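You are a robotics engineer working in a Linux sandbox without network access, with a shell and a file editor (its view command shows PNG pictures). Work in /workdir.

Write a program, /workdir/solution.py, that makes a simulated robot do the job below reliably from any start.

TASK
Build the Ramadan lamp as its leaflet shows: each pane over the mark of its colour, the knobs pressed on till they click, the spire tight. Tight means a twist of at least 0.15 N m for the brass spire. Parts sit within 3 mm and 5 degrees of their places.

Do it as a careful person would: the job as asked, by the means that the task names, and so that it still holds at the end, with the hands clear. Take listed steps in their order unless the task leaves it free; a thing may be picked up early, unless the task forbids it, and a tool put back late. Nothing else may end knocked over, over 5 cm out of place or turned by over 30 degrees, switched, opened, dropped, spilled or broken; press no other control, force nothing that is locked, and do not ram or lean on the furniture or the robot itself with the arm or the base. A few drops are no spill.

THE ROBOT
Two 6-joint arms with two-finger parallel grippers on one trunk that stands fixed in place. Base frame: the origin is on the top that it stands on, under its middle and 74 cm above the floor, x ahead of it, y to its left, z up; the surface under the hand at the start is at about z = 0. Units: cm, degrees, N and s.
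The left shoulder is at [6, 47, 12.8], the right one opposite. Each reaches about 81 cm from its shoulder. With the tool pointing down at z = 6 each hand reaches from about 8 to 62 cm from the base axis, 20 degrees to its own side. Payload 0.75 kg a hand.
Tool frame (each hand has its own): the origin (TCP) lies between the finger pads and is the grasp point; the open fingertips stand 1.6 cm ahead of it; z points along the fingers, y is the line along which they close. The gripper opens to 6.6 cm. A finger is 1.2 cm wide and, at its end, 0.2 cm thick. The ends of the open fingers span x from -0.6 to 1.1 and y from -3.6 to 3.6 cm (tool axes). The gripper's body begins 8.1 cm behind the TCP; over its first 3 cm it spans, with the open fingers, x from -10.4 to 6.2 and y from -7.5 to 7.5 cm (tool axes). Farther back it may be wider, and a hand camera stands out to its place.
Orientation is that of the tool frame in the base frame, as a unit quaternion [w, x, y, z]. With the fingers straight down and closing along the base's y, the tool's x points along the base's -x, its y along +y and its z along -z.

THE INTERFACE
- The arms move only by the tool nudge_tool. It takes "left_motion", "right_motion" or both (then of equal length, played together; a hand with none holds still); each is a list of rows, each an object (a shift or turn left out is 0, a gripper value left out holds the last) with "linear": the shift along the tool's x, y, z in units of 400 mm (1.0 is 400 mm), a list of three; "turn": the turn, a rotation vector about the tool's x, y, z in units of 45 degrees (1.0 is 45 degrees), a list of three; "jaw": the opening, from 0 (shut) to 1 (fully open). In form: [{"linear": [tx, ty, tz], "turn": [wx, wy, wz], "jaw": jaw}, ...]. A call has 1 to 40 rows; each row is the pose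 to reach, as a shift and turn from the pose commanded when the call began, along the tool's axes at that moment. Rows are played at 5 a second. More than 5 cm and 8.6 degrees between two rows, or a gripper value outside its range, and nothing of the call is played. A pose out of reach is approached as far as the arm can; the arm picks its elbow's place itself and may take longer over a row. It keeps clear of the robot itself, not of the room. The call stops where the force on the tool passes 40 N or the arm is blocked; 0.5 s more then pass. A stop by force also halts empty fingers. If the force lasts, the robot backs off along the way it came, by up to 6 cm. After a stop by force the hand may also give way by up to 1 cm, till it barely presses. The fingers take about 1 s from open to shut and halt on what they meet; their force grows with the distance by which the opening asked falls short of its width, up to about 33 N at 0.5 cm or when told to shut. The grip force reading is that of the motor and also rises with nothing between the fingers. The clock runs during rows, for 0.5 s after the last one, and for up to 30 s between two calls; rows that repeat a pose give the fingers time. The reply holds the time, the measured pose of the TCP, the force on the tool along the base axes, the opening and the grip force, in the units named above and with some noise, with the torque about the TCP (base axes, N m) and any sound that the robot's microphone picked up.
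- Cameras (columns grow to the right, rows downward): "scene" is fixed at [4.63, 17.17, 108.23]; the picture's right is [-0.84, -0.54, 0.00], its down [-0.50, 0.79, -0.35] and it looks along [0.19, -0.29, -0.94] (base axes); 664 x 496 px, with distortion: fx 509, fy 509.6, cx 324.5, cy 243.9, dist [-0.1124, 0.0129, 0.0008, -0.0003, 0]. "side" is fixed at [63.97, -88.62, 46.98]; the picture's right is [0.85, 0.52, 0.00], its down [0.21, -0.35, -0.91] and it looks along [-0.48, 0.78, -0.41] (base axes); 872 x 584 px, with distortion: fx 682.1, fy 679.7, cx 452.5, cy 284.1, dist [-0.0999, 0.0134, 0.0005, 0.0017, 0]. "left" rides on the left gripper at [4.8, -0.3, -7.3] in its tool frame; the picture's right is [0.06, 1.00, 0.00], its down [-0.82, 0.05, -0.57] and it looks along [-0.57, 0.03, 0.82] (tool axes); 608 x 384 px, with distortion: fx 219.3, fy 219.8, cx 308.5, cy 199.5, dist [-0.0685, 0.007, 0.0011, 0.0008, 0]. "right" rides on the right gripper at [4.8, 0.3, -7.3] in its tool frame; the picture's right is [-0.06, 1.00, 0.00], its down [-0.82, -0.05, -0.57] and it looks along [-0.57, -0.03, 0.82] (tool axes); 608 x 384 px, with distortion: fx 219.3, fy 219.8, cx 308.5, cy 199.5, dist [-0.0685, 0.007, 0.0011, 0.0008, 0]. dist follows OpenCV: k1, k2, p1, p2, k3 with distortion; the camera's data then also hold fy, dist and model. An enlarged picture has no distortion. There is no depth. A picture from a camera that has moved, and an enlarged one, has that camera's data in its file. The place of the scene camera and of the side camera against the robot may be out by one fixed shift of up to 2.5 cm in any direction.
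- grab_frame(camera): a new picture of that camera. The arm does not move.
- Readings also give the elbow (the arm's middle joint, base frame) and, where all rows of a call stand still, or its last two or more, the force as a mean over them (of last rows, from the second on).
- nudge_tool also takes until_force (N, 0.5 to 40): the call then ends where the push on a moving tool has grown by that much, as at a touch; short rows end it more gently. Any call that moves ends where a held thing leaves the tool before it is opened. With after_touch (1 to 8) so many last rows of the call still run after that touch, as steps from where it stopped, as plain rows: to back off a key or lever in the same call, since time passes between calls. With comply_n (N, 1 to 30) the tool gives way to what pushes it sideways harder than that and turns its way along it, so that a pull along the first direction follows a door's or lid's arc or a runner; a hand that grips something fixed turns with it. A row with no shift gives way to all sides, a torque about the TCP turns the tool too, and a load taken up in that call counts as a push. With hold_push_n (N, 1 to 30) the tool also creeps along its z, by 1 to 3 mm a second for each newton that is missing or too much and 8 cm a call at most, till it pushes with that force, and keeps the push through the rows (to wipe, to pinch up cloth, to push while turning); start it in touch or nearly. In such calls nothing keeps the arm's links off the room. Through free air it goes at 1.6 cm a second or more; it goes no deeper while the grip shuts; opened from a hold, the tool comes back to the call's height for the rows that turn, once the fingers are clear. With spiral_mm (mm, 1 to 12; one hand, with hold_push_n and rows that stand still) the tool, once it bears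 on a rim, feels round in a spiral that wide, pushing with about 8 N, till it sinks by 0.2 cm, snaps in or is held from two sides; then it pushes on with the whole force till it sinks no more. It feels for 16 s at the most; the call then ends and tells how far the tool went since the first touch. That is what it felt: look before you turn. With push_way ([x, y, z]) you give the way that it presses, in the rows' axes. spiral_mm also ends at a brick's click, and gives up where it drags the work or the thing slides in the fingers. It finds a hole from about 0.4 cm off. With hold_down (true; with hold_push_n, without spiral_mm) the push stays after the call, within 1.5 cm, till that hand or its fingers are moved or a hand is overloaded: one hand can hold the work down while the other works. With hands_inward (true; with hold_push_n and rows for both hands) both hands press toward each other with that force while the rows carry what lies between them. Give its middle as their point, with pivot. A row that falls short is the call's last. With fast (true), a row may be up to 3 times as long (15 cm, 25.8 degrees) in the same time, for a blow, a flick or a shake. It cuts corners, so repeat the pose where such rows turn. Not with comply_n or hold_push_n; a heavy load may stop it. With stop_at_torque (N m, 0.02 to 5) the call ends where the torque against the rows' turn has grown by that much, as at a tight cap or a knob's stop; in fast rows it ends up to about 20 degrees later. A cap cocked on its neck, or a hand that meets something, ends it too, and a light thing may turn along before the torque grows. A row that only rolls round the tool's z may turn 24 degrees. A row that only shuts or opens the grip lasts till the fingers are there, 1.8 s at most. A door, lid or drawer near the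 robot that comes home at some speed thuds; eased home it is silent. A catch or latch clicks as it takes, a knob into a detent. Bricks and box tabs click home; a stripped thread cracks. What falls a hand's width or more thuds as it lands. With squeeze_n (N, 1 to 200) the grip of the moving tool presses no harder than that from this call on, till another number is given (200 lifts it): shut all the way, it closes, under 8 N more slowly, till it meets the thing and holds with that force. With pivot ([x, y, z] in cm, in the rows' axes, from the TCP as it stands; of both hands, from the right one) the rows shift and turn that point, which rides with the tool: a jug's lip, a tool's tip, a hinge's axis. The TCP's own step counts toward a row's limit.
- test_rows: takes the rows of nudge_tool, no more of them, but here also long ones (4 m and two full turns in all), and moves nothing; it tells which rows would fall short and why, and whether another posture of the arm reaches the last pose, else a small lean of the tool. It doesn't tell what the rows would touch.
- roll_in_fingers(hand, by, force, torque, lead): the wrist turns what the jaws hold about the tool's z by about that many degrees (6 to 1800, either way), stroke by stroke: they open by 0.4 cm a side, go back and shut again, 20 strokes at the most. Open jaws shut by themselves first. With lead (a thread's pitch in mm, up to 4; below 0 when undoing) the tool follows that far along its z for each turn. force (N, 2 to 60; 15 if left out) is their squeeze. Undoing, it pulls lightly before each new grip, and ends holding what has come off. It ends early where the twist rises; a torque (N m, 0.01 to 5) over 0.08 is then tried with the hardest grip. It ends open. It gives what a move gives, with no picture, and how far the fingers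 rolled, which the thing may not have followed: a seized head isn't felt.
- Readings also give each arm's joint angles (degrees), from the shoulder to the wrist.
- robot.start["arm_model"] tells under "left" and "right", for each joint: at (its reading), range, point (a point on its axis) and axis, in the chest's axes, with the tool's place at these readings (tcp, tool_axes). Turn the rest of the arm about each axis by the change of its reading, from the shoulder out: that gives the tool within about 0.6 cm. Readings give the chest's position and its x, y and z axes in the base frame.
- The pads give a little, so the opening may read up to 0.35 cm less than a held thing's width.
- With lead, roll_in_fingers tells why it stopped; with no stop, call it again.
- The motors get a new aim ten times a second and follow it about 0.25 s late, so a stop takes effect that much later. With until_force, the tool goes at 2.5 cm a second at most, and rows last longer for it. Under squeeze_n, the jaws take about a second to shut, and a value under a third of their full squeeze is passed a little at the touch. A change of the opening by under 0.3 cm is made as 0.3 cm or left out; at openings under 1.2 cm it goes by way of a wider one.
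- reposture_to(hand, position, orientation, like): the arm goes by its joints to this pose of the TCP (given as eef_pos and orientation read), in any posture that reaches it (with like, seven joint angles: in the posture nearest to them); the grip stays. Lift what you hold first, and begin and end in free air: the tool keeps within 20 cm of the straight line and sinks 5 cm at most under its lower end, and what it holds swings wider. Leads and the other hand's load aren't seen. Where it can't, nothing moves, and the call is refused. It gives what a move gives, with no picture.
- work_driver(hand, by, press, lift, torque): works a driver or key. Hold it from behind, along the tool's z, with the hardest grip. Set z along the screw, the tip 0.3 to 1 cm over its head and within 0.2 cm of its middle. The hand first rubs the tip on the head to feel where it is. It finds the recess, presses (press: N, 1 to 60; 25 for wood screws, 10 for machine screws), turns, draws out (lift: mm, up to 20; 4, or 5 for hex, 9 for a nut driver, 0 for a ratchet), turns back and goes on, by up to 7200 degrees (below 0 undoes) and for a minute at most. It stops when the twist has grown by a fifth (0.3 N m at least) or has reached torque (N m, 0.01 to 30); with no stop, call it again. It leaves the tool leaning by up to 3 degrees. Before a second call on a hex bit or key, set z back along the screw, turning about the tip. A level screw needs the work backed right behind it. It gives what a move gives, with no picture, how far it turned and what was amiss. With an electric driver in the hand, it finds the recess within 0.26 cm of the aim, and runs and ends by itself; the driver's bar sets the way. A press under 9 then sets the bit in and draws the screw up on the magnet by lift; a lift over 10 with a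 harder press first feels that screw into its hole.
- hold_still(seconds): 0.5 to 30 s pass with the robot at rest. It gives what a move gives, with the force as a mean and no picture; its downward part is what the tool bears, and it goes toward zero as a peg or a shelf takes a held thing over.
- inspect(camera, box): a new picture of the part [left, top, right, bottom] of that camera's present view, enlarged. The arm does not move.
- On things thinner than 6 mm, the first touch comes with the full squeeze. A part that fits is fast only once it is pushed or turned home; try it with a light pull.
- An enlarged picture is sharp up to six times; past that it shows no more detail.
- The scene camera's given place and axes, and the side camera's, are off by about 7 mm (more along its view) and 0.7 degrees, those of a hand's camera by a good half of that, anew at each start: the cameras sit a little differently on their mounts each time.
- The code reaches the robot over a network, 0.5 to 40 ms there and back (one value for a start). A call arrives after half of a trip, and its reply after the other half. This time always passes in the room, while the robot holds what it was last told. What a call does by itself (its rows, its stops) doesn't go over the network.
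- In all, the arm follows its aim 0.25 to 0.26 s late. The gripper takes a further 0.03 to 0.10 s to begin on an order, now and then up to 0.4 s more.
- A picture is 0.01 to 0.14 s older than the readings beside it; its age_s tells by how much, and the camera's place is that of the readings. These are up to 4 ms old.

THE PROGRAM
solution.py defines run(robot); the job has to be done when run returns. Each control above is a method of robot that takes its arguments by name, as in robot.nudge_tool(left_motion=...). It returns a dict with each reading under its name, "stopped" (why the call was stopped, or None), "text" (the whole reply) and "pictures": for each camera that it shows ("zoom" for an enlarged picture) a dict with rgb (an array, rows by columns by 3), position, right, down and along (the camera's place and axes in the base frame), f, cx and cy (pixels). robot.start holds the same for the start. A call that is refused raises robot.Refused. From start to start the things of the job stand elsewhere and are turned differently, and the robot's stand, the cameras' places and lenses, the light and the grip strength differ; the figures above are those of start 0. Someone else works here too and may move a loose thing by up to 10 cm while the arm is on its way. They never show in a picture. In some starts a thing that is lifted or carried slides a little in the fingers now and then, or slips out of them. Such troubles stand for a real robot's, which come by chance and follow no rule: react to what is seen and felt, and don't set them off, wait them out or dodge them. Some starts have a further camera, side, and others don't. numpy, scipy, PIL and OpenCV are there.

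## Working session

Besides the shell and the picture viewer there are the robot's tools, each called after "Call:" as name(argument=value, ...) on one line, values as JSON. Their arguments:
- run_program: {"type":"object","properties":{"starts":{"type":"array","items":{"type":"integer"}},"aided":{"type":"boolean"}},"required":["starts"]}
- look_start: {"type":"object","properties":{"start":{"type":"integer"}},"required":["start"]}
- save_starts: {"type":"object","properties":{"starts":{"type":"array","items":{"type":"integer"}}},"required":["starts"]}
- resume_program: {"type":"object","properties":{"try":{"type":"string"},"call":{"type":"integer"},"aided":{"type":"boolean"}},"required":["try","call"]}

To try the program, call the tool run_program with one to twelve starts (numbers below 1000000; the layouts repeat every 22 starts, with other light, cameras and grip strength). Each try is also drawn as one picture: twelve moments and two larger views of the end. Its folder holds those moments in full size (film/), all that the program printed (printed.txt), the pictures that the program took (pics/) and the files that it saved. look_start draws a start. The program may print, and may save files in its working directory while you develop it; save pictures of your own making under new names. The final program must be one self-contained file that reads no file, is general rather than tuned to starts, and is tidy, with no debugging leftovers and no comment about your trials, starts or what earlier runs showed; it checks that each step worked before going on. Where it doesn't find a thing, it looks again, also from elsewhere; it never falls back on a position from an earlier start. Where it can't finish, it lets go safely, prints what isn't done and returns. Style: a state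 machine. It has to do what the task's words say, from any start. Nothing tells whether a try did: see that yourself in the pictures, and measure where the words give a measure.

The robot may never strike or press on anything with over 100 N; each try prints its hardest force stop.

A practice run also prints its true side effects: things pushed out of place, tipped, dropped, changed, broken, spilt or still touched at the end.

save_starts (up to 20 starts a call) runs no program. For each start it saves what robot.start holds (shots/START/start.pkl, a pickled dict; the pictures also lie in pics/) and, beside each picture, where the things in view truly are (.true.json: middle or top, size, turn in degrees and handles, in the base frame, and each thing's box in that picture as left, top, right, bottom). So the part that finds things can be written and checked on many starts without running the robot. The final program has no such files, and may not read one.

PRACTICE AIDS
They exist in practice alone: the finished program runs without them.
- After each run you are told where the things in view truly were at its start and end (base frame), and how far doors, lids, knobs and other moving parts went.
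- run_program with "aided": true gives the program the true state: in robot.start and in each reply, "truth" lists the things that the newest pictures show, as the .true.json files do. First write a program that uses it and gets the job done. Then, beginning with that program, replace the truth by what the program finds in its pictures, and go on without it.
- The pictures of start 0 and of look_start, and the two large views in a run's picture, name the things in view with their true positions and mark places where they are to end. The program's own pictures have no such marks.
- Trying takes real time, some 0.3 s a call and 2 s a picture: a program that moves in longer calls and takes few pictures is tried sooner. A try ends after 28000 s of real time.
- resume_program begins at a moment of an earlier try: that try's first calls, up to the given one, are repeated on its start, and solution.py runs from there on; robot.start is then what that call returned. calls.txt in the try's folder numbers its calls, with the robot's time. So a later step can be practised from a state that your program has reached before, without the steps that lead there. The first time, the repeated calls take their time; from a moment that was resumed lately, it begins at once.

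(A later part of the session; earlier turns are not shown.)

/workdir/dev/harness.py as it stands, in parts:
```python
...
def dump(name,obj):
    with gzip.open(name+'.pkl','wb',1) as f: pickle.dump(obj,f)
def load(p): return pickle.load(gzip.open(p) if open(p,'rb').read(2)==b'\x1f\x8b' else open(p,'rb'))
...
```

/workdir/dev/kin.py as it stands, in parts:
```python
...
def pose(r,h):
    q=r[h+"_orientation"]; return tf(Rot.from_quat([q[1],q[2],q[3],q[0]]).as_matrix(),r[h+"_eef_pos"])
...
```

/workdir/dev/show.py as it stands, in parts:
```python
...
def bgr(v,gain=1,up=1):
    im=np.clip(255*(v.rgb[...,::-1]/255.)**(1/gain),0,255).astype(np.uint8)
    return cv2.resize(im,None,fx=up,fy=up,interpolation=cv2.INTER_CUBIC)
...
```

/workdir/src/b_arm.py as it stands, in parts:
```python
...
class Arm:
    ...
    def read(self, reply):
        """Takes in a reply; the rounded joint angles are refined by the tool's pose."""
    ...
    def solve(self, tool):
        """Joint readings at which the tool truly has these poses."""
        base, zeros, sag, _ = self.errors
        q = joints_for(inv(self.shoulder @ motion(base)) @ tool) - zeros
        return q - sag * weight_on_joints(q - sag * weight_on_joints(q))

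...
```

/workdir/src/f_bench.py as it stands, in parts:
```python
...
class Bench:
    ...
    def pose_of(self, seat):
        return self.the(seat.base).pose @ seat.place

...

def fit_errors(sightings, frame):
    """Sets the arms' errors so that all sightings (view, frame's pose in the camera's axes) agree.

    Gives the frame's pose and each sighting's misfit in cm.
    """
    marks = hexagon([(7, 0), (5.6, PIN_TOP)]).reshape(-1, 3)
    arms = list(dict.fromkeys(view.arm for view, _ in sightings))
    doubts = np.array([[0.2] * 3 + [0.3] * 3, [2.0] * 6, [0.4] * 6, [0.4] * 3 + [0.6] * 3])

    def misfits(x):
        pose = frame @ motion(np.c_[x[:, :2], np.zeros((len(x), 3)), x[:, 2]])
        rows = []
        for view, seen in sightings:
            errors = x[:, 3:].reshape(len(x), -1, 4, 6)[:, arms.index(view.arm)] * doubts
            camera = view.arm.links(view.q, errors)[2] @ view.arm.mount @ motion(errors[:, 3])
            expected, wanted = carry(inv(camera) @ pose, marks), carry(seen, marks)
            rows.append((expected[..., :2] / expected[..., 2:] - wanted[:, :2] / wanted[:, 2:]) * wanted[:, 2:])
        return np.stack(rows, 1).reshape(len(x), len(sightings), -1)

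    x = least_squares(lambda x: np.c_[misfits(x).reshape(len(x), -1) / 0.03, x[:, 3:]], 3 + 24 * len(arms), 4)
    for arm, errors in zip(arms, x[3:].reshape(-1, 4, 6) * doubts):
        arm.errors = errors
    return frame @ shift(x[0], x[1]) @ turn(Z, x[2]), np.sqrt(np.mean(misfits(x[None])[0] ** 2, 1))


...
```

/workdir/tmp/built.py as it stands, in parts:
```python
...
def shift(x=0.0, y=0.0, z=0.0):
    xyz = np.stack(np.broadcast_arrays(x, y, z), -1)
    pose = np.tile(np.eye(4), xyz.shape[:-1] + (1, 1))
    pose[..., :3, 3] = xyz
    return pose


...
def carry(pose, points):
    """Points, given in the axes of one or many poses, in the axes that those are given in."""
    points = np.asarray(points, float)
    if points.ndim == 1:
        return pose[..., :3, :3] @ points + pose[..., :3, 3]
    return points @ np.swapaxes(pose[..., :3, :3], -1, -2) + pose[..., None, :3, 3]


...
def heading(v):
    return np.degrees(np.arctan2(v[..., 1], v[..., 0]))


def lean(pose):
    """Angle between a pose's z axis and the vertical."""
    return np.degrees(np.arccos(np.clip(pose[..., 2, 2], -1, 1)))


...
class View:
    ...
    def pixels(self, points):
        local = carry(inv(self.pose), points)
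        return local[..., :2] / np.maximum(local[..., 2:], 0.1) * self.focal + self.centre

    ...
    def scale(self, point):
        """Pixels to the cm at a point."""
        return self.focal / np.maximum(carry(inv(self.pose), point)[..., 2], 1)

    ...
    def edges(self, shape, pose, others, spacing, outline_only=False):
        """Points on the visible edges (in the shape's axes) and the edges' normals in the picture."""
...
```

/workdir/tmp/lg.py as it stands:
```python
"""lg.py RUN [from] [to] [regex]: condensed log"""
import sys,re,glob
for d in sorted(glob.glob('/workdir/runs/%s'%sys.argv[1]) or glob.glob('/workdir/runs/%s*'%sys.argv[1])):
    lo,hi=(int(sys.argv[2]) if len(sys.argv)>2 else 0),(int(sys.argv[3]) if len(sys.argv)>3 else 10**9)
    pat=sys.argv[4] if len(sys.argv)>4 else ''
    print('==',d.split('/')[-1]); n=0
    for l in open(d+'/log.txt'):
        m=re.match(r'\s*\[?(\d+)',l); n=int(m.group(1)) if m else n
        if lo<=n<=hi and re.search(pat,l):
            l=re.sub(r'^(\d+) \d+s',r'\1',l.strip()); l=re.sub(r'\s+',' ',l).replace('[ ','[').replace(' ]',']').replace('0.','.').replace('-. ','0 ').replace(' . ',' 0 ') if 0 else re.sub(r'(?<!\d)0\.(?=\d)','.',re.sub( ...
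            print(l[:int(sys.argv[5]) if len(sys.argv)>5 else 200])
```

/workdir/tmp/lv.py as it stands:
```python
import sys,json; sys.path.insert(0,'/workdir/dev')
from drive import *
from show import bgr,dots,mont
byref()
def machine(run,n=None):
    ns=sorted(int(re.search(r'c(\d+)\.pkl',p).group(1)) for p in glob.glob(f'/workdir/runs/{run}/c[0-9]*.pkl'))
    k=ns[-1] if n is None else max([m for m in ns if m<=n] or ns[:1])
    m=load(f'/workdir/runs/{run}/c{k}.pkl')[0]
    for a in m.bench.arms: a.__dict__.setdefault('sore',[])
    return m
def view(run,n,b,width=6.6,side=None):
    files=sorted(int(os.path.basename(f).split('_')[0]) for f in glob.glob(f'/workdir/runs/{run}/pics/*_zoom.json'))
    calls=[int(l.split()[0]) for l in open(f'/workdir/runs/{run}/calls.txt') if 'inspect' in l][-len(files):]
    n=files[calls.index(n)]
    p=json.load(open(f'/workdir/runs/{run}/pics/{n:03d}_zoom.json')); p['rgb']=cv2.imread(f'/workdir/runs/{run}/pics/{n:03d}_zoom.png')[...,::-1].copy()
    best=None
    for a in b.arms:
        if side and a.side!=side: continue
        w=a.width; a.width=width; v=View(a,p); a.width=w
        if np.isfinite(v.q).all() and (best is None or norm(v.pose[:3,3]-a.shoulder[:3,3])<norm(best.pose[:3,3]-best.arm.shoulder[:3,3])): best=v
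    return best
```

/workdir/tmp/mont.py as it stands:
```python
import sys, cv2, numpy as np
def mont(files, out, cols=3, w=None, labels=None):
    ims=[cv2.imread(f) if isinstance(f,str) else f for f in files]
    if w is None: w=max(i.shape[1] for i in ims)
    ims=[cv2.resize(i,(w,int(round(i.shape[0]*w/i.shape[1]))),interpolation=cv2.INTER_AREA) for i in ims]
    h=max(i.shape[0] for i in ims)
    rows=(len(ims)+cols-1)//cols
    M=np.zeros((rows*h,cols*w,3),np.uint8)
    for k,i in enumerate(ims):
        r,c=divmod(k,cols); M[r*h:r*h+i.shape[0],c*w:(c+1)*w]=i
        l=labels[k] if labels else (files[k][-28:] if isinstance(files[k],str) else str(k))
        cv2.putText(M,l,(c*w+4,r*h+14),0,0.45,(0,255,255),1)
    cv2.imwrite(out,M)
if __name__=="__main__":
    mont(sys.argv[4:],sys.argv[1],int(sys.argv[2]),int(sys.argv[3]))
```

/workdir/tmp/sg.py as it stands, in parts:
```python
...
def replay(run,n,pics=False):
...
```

```bash
cd /workdir/tmp; python lg.py 041_start25 690 1200 'state|SETBACK|off|home|over| in |drawn|sight|move' 170 | cut -c1-170 | head -90
```

```text
== 041_start25
691 home .65 [.07 -.03 9.09] [.8 -5.4 9.4]
697 sight green pane [-.02 -0. -.01 -.02 .26 -.07] base [-.01 -.01 .04] [-0. -.02 -.07] .81/130 .72/210 .82/907 .81/931 .71/213 .80/1030
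697 off [-.22 .03 9.12 .13 0. .16]
703 drawn .0 [-1.2 4.2 -3.9]
717 over [-.01 .01 9.14] [1. -8.1 2.1]
722 home .71 [-.03 -.02 9.1] [1.2 -6.2 8.4]
728 sight green pane [.01 .02 -.04 -.02 -.03 .03] base [.01 -.01 .01] [-.03 -.01 -.06] .82/129 .73/211 .81/922 .83/937 .71/209 .80/1026
728 off [-.28 -.06 9.33 -.02 -.43 .16]
733 drawn -.06 [-1.4 5.1 -4.2]
747 over [-.02 .05 9.22] [-.3 -2.7 2.4]
751 home .47 [-.01 -.03 9.1] [.2 -2.2 13.9]
757 sight green pane [-.03 -.02 .03 .04 .35 0.] base [-0. -.01 .02] [-0. -.02 -.03] .84/132 .78/210 .80/873 .84/945 .73/238 .82/1037
757 off [0. -.01 9.06 -.21 -.01 -.03]
764 drawn -.0 [-1.2 6.7 -4.9]
783 over [-.03 .05 9.21] [.7 -8. 2.4]
789 home .71 [-.01 -.08 9.02] [1.6 -5.6 8.]
795 sight green pane [.03 -.02 -.06 -.02 -.29 .03] base [-.01 .02 .02] [0. -.05 -.04] .84/128 .74/210 .81/917 .83/948 .69/218 .81/1027
795 off [-.23 -.08 9.12 -.02 -.44 .21]
801 drawn -.21 [-.6 4.9 -4.5]
816 over [.06 .02 9.18] [1. -8.9 3.1]
821 home .66 [.03 -.05 9.09] [.8 -6.5 7.8]
827 sight green pane [-.01 .02 -.05 -0. .04 -.05] base [0. 0. .03] [-.01 -.03 -.05] .81/129 .78/212 .81/923 .83/951 .71/220 .79/1026
827 off [-.2 -.03 9.14 0. -.2 -.19]
832 drawn -.08 [-1.6 5.5 -3.6]
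846 over [.01 .06 9.09] [1.7 -7.9 3.9]
851 home .77 [.03 -0. 9.11] [.4 -6. 9.]
857 sight green pane [-.04 -.02 -.02 .01 .15 .05] base [-0. -.01 .03] [-.01 -.02 -.04] .81/129 .75/212 .82/930 .83/950 .69/215 .80/1027
857 off [-.24 -.04 9.27 .14 -.29 -0.]
864 drawn -.03 [-1.6 7.1 -4.6]
864 SETBACK the green pane does not go in
864 state recover
864 state choose
864 state reconsider
864 move on True
864 state deliver
869 sight green pane [-.07 .26 .57 -.01 -1.04 -.62] base [-.02 -.01 .02] [0. 0. 0.] .86/88 .82/913 .83/918
877 sight green pane [.02 -.02 .04 -0. -.07 .05] base [-.02 -0. .03] [0. 0. -.04] .78/122 .68/208 .80/921 .82/933 .66/208 .73/807
877 off [-.11 -.03 11.48 .02 .45 -.1]
896 over [.07 -.02 9.08] [.7 -.1 1.3]
900 home .56 [.04 -.12 9.04] [1. -3.1 12.3]
906 sight green pane [.08 0. -.02 -0. .39 -.2] base [-.02 .01 .04] [.02 -.04 -.09] .83/131 .79/206 .84/857 .82/961 .73/344 .76/783
906 off [-.02 .02 9.05 .22 -.03 .02]
913 drawn -.12 [-1.5 6.2 -4.2]
933 over [.06 .05 9.19] [1.6 -7.9 2.5]
938 home .6 [.17 -.04 9.05] [.8 -6.2 8.9]
944 sight green pane [-.01 .02 -.03 -.01 -.04 .04] base [-0. .01 .04] [-0. -.05 -.05] .81/131 .75/205 .83/894 .82/928 .71/303 .76/757
944 off [-.22 .12 9.1 .14 -0. .04]
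951 drawn -.06 [-2.2 7. -4.1]
969 over [.1 -0. 9.22] [.5 .7 .2]
974 home .57 [.13 -.09 9.03] [.5 -3.3 15.7]
980 sight green pane [-.03 -.01 .04 -.04 .22 .06] base [-.01 -.01 .01] [-.01 -0. -.04] .83/133 .77/200 .83/863 .85/945 .72/316 .74/751
980 off [-0. .11 9.04 .27 .01 -.19]
987 drawn -.08 [-1.7 7.7 -4.3]
1005 over [.06 .05 9.07] [1.5 -6.6 2.]
1010 home .73 [.08 -.03 9.04] [1.2 -5.4 9.6]
1016 sight green pane [.01 -.02 -.04 .06 .29 -.03] base [-0. -0. .02] [-.02 -.01 -.04] .79/127 .75/202 .81/895 .82/936 .74/294 .74/723
1016 off [-.28 .01 9.07 .1 .27 .04]
1023 drawn .0 [-1.3 6. -4.3]
1042 over [.03 -.04 9.19] [1.8 -8.2 2.9]
1048 home .74 [.02 -.07 9.04] [.3 -4.4 9.8]
1054 sight green pane [.02 -.01 -.04 -.02 .35 .05] base [-.02 .01 .03] [-.01 -.02 -.04] .83/130 .76/204 .83/922 .84/981 .71/289 .75/738
1054 off [-.22 -.01 9.2 .26 -.06 -.04]
1059 drawn -.07 [-1.2 7. -3.7]
1073 over [.03 .04 9.22] [2.4 -8. 2.6]
1079 home .73 [.05 .02 9.05] [2.4 -5.7 8.1]
1085 sight green pane [.03 .02 0. .04 .1 -.08] base [-0. .02 .01] [-.02 -.03 -.02] .84/127 .73/193 .83/961 .84/989 .74/287 .75/736
1085 off [-.37 -.02 9.07 0. .13 .28]
1091 drawn -.05 [-.7 3.6 -4.2]
1107 over [0. .1 9.16] [.2 -2.6 2.5]
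1111 home .48 [.07 -.08 9.04] [.3 -1.9 13.6]
1117 sight green pane [-.01 -.04 .01 .05 .05 -.01] base [-.02 -.02 .02] [.01 -0. -.04] .82/125 .76/204 .84/845 .82/951 .74/320 .73/740
1117 off [.04 .04 9.03 .08 -.23 -.11]
1124 drawn -.05 [-2.1 6.3 -2.3]
1124 SETBACK the green pane does not go in
1124 state recover
1124 state choose
1124 state reconsider
1124 move on True
1124 state deliver
1129 sight green pane [-.08 0. .04 .05 -.88 .37] base [.01 -.01 .04] [0. -0. -0.] .73/81 .81/917 .82/936
1137 sight green pane [-.01 -0. -.04 -.33 .1 -.28] base [-.01 -.03 .05] [.03 -0. -.07] .77/133 .71/205 .83/909 .83/931 .72/196 .77/743
1137 off [-.08 .03 11.59 .28 .58 .55]
1159 over [.04 -0. 9.17] [2. -7.1 2.7]
1165 in .11 [-.19 .05 8.42] [.8 -5.4 2.6]
1187 home .3 [-.3 .04 -.08] [-.1 2.1 14.3]
1193 sight green pane [.02 -.03 -.07 .07 2.02 -.13] base [-.01 -.02 .04] [.01 -.03 -.06] .73/81 .51/31 .84/497 .89/766 .76/537 .74/644
1193 off [-.35 -.32 .03 -.36 1.8 -.08]
```

```bash
cd /workdir/tmp; python mont.py m.jpg 1 2000 ../runs/041_start25/n0757.jpg ../runs/041_start25/n0906.jpg ../runs/041_start25/n1137.jpg; python lg.py 041_start25 640 692 '' 170 | cut -c1-170;  python lg.py 041_start25 692 1200 ' T ' 170
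```

```text
== 041_start25
650 over [0. -.01 9.07] [1.6 -4. 3.3]
654 home .53 [0. -.13 9.] [1.4 -5.2 13.]
660 sight green pane [.04 -.02 -.05 -.56 .4 -.03] base [-.01 -0. .03] [-0. -.02 -.04] .84/124 .74/211 .83/859 .85/927 .70/226 .80/1036
660 off [-.03 .05 9.07 .74 .11 -.04]
666 drawn .03 [-1.5 8. -4.2]
686 over [.08 .01 9.18] [1.9 -6.7 3.2]
691 home .65 [.07 -.03 9.09] [.8 -5.4 9.4]
== 041_start25
```

View /workdir/tmp/m.jpg

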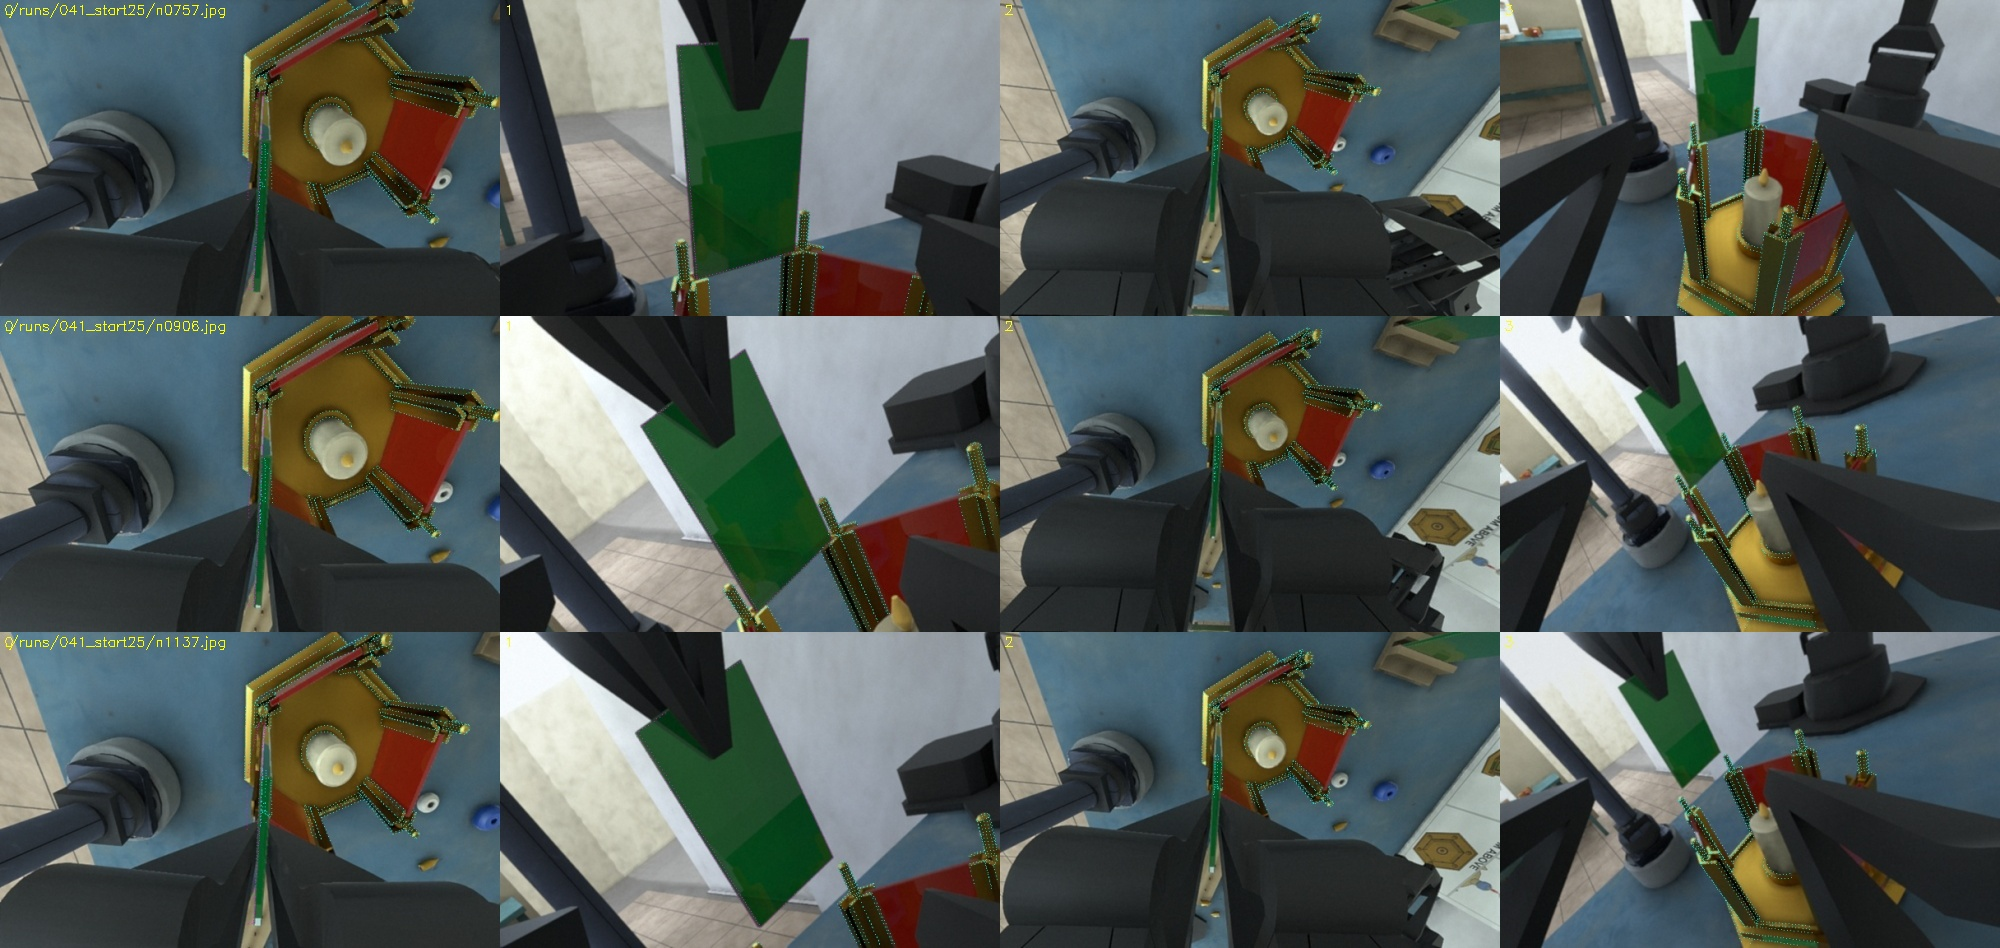

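```bash
cd /workdir/tmp; cat > pn.py <<'EOF'
from lv import *
rows=[]
vec=lambda s:np.array([float(v) for v in s.split()])
for d in sorted(sum([glob.glob('/workdir/runs/%s*'%a) for a in sys.argv[1:]],[])):
    run=d.split('/')[-1]; L=open(d+'/log.txt').read().split('\n'); R=None; cur=None; off=None
    for l in L:
        m=re.match(r'(\d+) \d+s state (\w+)',l)
        if m:
            R=None
            if m.group(2)=='deliver':
                try: M=load(f'{d}/c{m.group(1)}.pkl')[0]
                except Exception: continue
                if M.move and M.move.seat and M.move.thing.kind.shape is PANE:
                    R=M.bench.pose_of(M.move.seat)[:3,:3]; tool=M.bench.pose_of(M.move.seat)@M.move.goal@M.move.grip.pose; info=(M.move.arm.side[0],round(180-lean(tool)),round(heading(R[:,1])),M.move.arm.solve(shift(z=9)@tool).round())
        if R is None: continue
        m=re.match(r'(\d+) \d+s over \[(.*?)\] \[(.*?)\]',l)
        if m: cur=dict(run=run,n=int(m.group(1)),over=R.T@vec(m.group(2)),fo=R.T@vec(m.group(3)),info=info); rows.append(cur)
        m=re.match(r'(\d+) \d+s (in|home) (\S+) \[(.*?)\] \[(.*?)\]',l)
        if m and cur: cur[m.group(2)]=R.T@vec(m.group(4)); cur['f'+m.group(2)]=R.T@vec(m.group(5))
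dump('panes',rows)
ok=[r for r in rows if 'in' in r]; bad=[r for r in rows if 'in' not in r and 'home' in r]
print(len(ok),len(bad))
for k in ('over','in','home'): print(k,np.percentile([r[k] for r in ok],[0,5,25,50,75,95,100],axis=0).T.ravel())
for r in bad: print(r['run'][1:3],r['run'][9:],r['n'],*r['info'][:3],r['over'],r['home'],r['fhome'].round())
EOF
python pn.py 039 040 041
```

```text
171 77
over [-0.13 -0.1  -0.05 -0.01  0.02  0.08  0.17 -0.16 -0.09 -0.04 -0.    0.04  0.12  0.17  8.84  8.95  9.1   9.17  9.21  9.23  9.24]
in [-0.19 -0.08 -0.04 -0.    0.03  0.07  0.11 -0.11 -0.07 -0.03  0.01  0.04  0.09  0.19  8.14  8.34  8.43  8.47  8.51  8.54  8.57]
home [-0.29 -0.16 -0.08 -0.01  0.07  0.17  0.27 -0.15 -0.11 -0.04  0.02  0.09  0.17  0.3  -0.42 -0.04  0.    0.02  0.04  0.08  8.58]
39 1 399 l 0 -177 [-0.02 -0.1   9.02] [-0.05 -0.1   9.03] [-7. -1.  9.]
39 1 774 l 0 3 [ 0.03  0.06 10.9 ] [ 0.03  0.06 10.9 ] [ 3.  2. 10.]
39 2 397 l 0 176 [ 0.01 -0.12  9.21] [-0.26  0.    9.05] [-5. -1. 14.]
39 2 431 l 0 176 [-0.01 -0.06  9.16] [-0.01 -0.04  9.18] [-4. -2.  9.]
39 2 459 l 0 176 [0.02 0.01 9.21] [-0.01 -0.05  9.04] [-4. -2. 13.]
39 2 490 l 0 176 [-0.02  0.13  9.23] [-0.13  0.15  8.98] [-5. -2. 15.]
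39 2 524 l 0 176 [-0.   -0.21  9.23] [-0.05 -0.25  9.07] [-4. -1. 10.]
39 2 557 l 0 176 [-0.01 -0.07  9.19] [-0.11 -0.12  9.05] [-3. -1. 14.]
39 2 588 l 0 176 [0.04 0.06 9.15] [-0.07  0.02  9.08] [-5. -2. 10.]
39 2 638 l 2 56 [0.06 0.03 9.31] [ 0.12 -0.1   9.3 ] [ 1. -0. 17.]
39 2 1098 l 0 -4 [-0.15  0.01  9.18] [0.07 0.14 9.  ] [ 4.  3. 14.]
39 2 1131 l 0 -4 [-0.01 -0.05  9.23] [-0.02 -0.05  9.03] [6. 3. 8.]
39 2 1179 l 1 -4 [-0.06  0.03  9.21] [-0.02  0.05  9.07] [ 5.  5. 10.]
39 2 1417 l 0 116 [-0.15 -0.03  9.15] [-0.13 -0.09  9.11] [-1. -6.  7.]
39 4 920 l 20 180 [-0.14 -0.   10.96] [-0.14 -0.   10.96] [1. 1. 9.]
39 4 1000 l 20 180 [-0.03 -0.02  9.23] [-0.05 -0.03  9.09] [-5. -0.  8.]
39 5 811 l 0 103 [-0.19  0.03  9.1 ] [-0.13 -0.13  9.07] [ 0. -3. 14.]
39 5 842 l 0 103 [0.01 0.07 9.23] [ 0.05 -0.12  9.11] [ 1. -5.  8.]
39 6 819 l 0 -129 [-0.07  0.03 10.97] [-0.07  0.03 10.97] [-7.  6. 10.]
39 7 838 r 20 -17 [-0.06  0.01 10.55] [-0.06  0.01 10.55] [2. 1. 5.]
39 7 917 r 20 -17 [-0.14  0.05 10.48] [-0.14  0.05 10.48] [-8.  2. 11.]
39 8 849 l 0 115 [0.04 0.01 9.17] [ 0.03 -0.06  9.03] [-1. -5.  9.]
39 8 879 l 0 115 [-0.11 -0.05  9.12] [-0.14 -0.19  9.05] [-2. -3. 14.]
40 1 723 l 10 -82 [-0.03  0.13  9.21] [-0.03  0.2   9.15] [-2.  9.  8.]
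40 10 376 l 0 51 [-0.04 -0.02 10.71] [-0.04 -0.02 10.71] [ 1. -0. 11.]
40 11 686 l 0 3 [ 0.01 -0.01  9.17] [0.05 0.02 9.07] [8. 4. 7.]
40 3 250 l 0 2 [-0.01 -0.08  9.2 ] [ 0.03 -0.07  9.01] [ 3.  1. 14.]
40 3 288 l 0 2 [-0.1   0.01  9.1 ] [-0.02  0.13  9.04] [ 2.  0. 15.]
40 3 737 l 0 62 [0.01 0.03 9.21] [ 0.07 -0.1   8.99] [ 3. -2. 11.]
40 3 769 l 0 62 [0.02 0.01 9.15] [ 0.1  -0.12  8.98] [ 4. -2.  9.]
40 3 803 l 0 62 [-0.02 -0.01  9.14] [ 0.01 -0.05  9.02] [ 4. -2.  9.]
40 3 835 l 0 62 [-0.02 -0.09  9.22] [ 0.07 -0.1   8.99] [ 2. -2. 15.]
40 3 871 l 0 62 [0.1  0.01 9.23] [ 0.25 -0.14  8.93] [ 5. -2. 14.]
40 3 909 l 0 62 [0.06 0.09 9.06] [0.09 0.   8.96] [ 4. -3.  8.]
40 3 943 l 0 62 [ 0.23 -0.06  9.2 ] [ 0.22 -0.07  9.05] [ 2. -3.  8.]
40 3 994 l 2 62 [0.02 0.05 9.23] [0.05 0.01 9.02] [ 4. -3. 10.]
40 5 521 l 0 164 [-0.08 -0.05 10.93] [-0.08 -0.05 10.93] [-3. -2. 13.]
40 5 623 l 0 164 [ 0.03 -0.03 10.94] [ 0.03 -0.03 10.94] [1. 1. 9.]
40 5 963 l 0 -16 [ 0.13 -0.07  9.13] [ 0.17 -0.02  9.1 ] [8. 7. 8.]
40 9 441 l 0 52 [ 0.06 -0.01  9.15] [ 0.01 -0.02  9.04] [ 4. -1. 10.]
40 9 479 l 0 52 [-0.11 -0.    9.17] [-0.04 -0.03  9.  ] [ 5. -4.  9.]
40 9 516 l 0 52 [-0.05  0.01  9.23] [ 0.01 -0.    8.98] [ 4. -3.  9.]
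40 9 654 l 10 -68 [-0.04  0.17  9.13] [-0.05  0.19  9.14] [-1.  7.  6.]
41 23 452 l 0 -167 [0.03 0.01 9.01] [-0.07  0.05  8.99] [-7.  1.  9.]
41 23 490 l 0 -167 [-0.05  0.03  9.2 ] [-0.09  0.05  8.97] [-4.  0. 13.]
41 23 526 l 0 -167 [0.   0.05 9.23] [0.03 0.07 8.97] [-6.  0.  8.]
41 23 563 l 0 -167 [0.05 0.04 9.15] [0.01 0.05 8.88] [-3. -0. 13.]
41 23 599 l 0 -167 [-0.07  0.06  9.17] [-0.11 -0.03  8.99] [-6.  0.  8.]
41 23 636 l 0 -167 [ 0.02 -0.05  9.09] [-0.08 -0.07  9.05] [-7. -0.  8.]
41 23 672 l 0 -167 [-0.05  0.04  9.09] [-0.06  0.05  8.98] [-5.  1. 10.]
41 23 723 l 2 -167 [-0.03  0.07  9.12] [-0.01  0.07  9.02] [-7.  1.  8.]
41 23 760 l 2 -167 [-0.08 -0.08  9.22] [-0.24 -0.07  9.11] [-6.  1. 14.]
41 24 394 l 0 177 [-0.02  0.2   9.13] [-0.14  0.14  9.09] [-1. -0. 12.]
41 25 650 l 0 -178 [-0.01  0.    9.07] [-0.13  0.    9.  ] [-5. -1. 13.]
41 25 686 l 0 -178 [ 0.01 -0.08  9.18] [-0.03 -0.07  9.09] [-5. -1.  9.]
41 25 717 l 0 -178 [0.01 0.01 9.14] [-0.02  0.03  9.1 ] [-6. -1.  8.]
41 25 747 l 0 -178 [0.05 0.02 9.22] [-0.03  0.01  9.1 ] [-2. -0. 14.]
41 25 783 l 0 -178 [0.05 0.03 9.21] [-0.08  0.01  9.02] [-6. -1.  8.]
41 25 816 l 0 -178 [ 0.02 -0.06  9.18] [-0.05 -0.03  9.09] [-7. -1.  8.]
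41 25 846 l 0 -178 [ 0.06 -0.01  9.09] [-0.   -0.03  9.11] [-6. -0.  9.]
41 25 896 l 1 -178 [-0.02 -0.07  9.08] [-0.12 -0.04  9.04] [-3. -1. 12.]
41 25 933 l 1 -178 [ 0.05 -0.06  9.19] [-0.05 -0.17  9.05] [-6. -1.  9.]
41 25 969 l 1 -178 [-0.   -0.1   9.22] [-0.09 -0.13  9.03] [-3. -0. 16.]
41 25 1005 l 1 -178 [ 0.05 -0.06  9.07] [-0.03 -0.08  9.04] [-5. -1. 10.]
41 25 1042 l 1 -178 [-0.04 -0.03  9.19] [-0.07 -0.02  9.04] [-4. -0. 10.]
41 25 1073 l 1 -178 [ 0.04 -0.03  9.22] [ 0.02 -0.05  9.05] [-6. -2.  8.]
41 25 1107 l 1 -178 [ 0.1  -0.    9.16] [-0.08 -0.07  9.04] [-2. -0. 14.]
41 25 1241 l 2 -178 [-0.02 -0.02  9.19] [-0.14 -0.06  9.04] [-0. -1. 13.]
41 25 1280 l 2 -178 [-0.04  0.09  9.08] [-0.08  0.08  9.05] [-1. -1. 14.]
41 26 508 l 0 -125 [0.08 0.08 9.11] [0.06 0.13 9.08] [ 2.  4. 12.]
41 26 613 l 0 -125 [-0.02 -0.05 11.08] [-0.02 -0.05 11.08] [-6.  8.  6.]
41 6 369 l 0 33 [-0.04 -0.21  9.07] [ 0.06 -0.23  9.07] [ 2.  1. 14.]
41 6 599 l 0 -87 [ 0.04 -0.06  9.1 ] [0.04 0.02 9.08] [-2.  6. 11.]
41 6 735 l 0 -147 [0.01 0.04 9.06] [-0.04  0.06  9.07] [-6.  3.  8.]
41 6 870 l 0 -27 [ 0.09 -0.02  9.17] [0.18 0.08 9.07] [ 3.  5. 12.]
41 7 453 l 0 42 [ 0.05  0.05 10.94] [ 0.05  0.05 10.94] [ 4. -1.  6.]
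41 8 541 l 0 65 [ 0.03 -0.01 11.03] [ 0.03 -0.01 11.03] [ 2. -2. 14.]
```

```bash
cd /workdir/tmp; cat > pn2.py <<'EOF'
from lv import *
rows=load('panes.pkl'); n=0
for r in rows:
    if 'in' in r:
        if n>1: print(r['run'],r['n'],'after',n,*r['info'],'over',r['over'],'in',r['in'],'home',r['home'])
        n=0
    elif r['over'][2]<10: n+=1
EOF
python pn2.py; python - <<'EOF'
import cv2
a=cv2.imread('/workdir/runs/041_start25/n0757.jpg'); print(a.shape)
EOF
cat > pv.py <<'EOF'
from lv import *
run,n=sys.argv[1],int(sys.argv[2])
import sg,a_geometry,i_skills
r=sg.replay(run,n); print(r[0][2:],r[1])
EOF
python pv.py 041_start25 757; grep -n inspect ../runs/041_start25/calls.txt | awk -F'[: ]' '$2>750 && $2<760'; ls ../runs/041_start25/pics | sed -n '1,3p'
```

```text
039_start2 669 after 8 l 2 56 [-63.  10.  81.  -4.  88. -25.] over [0.03 0.17 9.21] in [0.01 0.11 8.44] home [ 0.27 -0.    0.05]
039_start2 1212 after 3 l 1 -4 [-62.  23.  61.  -6.  95.  35.] over [ 0.   -0.02  9.22] in [-0.03 -0.03  8.46] home [0.07 0.06 0.03]
039_start5 869 after 2 l 0 103 [-61.   5.  87.   0.  87. -74.] over [-0.06  0.02  9.16] in [0.01 0.02 8.51] home [ 0.01 -0.08  0.26]
039_start8 909 after 2 l 0 115 [-71.   5.  86.  -3.  88.  84.] over [-0.04  0.06  9.22] in [0.03 0.01 8.53] home [-0.03 -0.05  0.  ]
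040_start3 323 after 2 l 0 2 [-65.  17.  70.  -0.  92.  26.] over [-0.02 -0.04  9.  ] in [-0.07 -0.01  8.38] home [0.11 0.09 0.03]
040_start3 1025 after 8 l 2 62 [-66.   6.  86.   1.  86. -35.] over [0.02 0.1  9.23] in [-0.07  0.19  8.49] home [-0.06  0.28 -0.09]
040_start9 552 after 3 l 0 52 [-65.  10.  80.   3.  89. -27.] over [ 0.13 -0.    9.16] in [0.05 0.03 8.46] home [ 0.07 -0.02  0.  ]
041_start23 797 after 9 l 2 -167 [-81.  14.  74.  -2.  89.  -1.] over [-0.   -0.06  9.08] in [0.11 0.02 8.41] home [-0.06  0.01  0.01]
041_start25 1159 after 14 l 2 -178 [-78.  10.  81.  -1.  86.  12.] over [-0.   -0.04  9.17] in [0.06 0.19 8.42] home [ 0.05  0.3  -0.08]
041_start25 1317 after 2 l 2 -178 [-78.  10.  81.  -1.  86.  12.] over [0.1  0.07 9.13] in [0.1  0.11 8.52] home [ 0.03  0.19 -0.13]
(316, 2000, 3)
(array([ 0.15, -0.12,  0.02, -0.24,  1.1 ,  0.35]), 'base', array([-0.  , -0.01,  0.02]), array([-0.01, -0.01, -0.04]), '0.78/158 0.73/212 0.81/882 0.84/943 0.69/244 0.81/1055') [ 0.01 -0.01  9.08 -0.19 -0.05 -0.05]
754:754 786.3 s inspect
755:755 786.3 s inspect
756:756 786.3 s inspect
757:757 786.3 s inspect
000_left.json
000_left.png
000_right.json
```

```bash
cd /workdir/tmp; cat > pv.py <<'EOF'
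from lv import *
import sg,a_geometry,i_skills
def crop(run,n,k=0,z=6,w=45,h=110):
    got=[]
    orig=i_skills.note
    i_skills.note=lambda *a,**kw:got.append(kw) or orig(*a,**kw)
    sg.replay(run,n); i_skills.note=orig
    S=got[-1]['sightings']; s=S[k]; v=s.view
    c=v.pixels(carry(s.pose,(0,0,0.5))).round().astype(int); x0,y0=max(c[0]-w,0),max(c[1]-h,0)
    im=cv2.resize(bgr(v)[y0:c[1]+h//2,x0:c[0]+w],None,fx=z,fy=z,interpolation=cv2.INTER_CUBIC); raw=im.copy()
    for t in S:
        if t.view is v:
            p,_=v.edges(t.shape,t.pose,t.others,3); px=(v.pixels(carry(t.pose,p))-(x0,y0)+.5)*z
            for q in px: cv2.circle(im,tuple(q.round().astype(int)),1,(255,0,255) if t is s else (255,255,0),-1)
    print('scale',v.scale(carry(s.pose,(0,0,0))),'cam in pane',carry(inv(s.pose),v.pose[:3,3]))
    return np.hstack([raw,im])
ims=[crop(a.split(':')[0],int(a.split(':')[1])) for a in sys.argv[1:]]
H=min(i.shape[0] for i in ims); cv2.imwrite('m.jpg',np.hstack([i[:H] for i in ims]))
EOF
python lg.py 041_start23 500 580 'sight' 60; python pv.py 041_start25:757 041_start23:532
```

```text
== 041_start23
501 sight red pane [0. .02 .01 -.1 .71 -.03] base [-.03 -.05
539 sight red pane [0. -0. .01 .03 -.01 -.04] base [-.02 -.0
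574 sight red pane [-.03 -.01 -.08 .02 .51 .01] base [-.03 -
scale 20.673789160612454 cam in pane [-4.21  0.16 15.67]
scale 20.88443508185571 cam in pane [-4.44  0.26 15.43]
```

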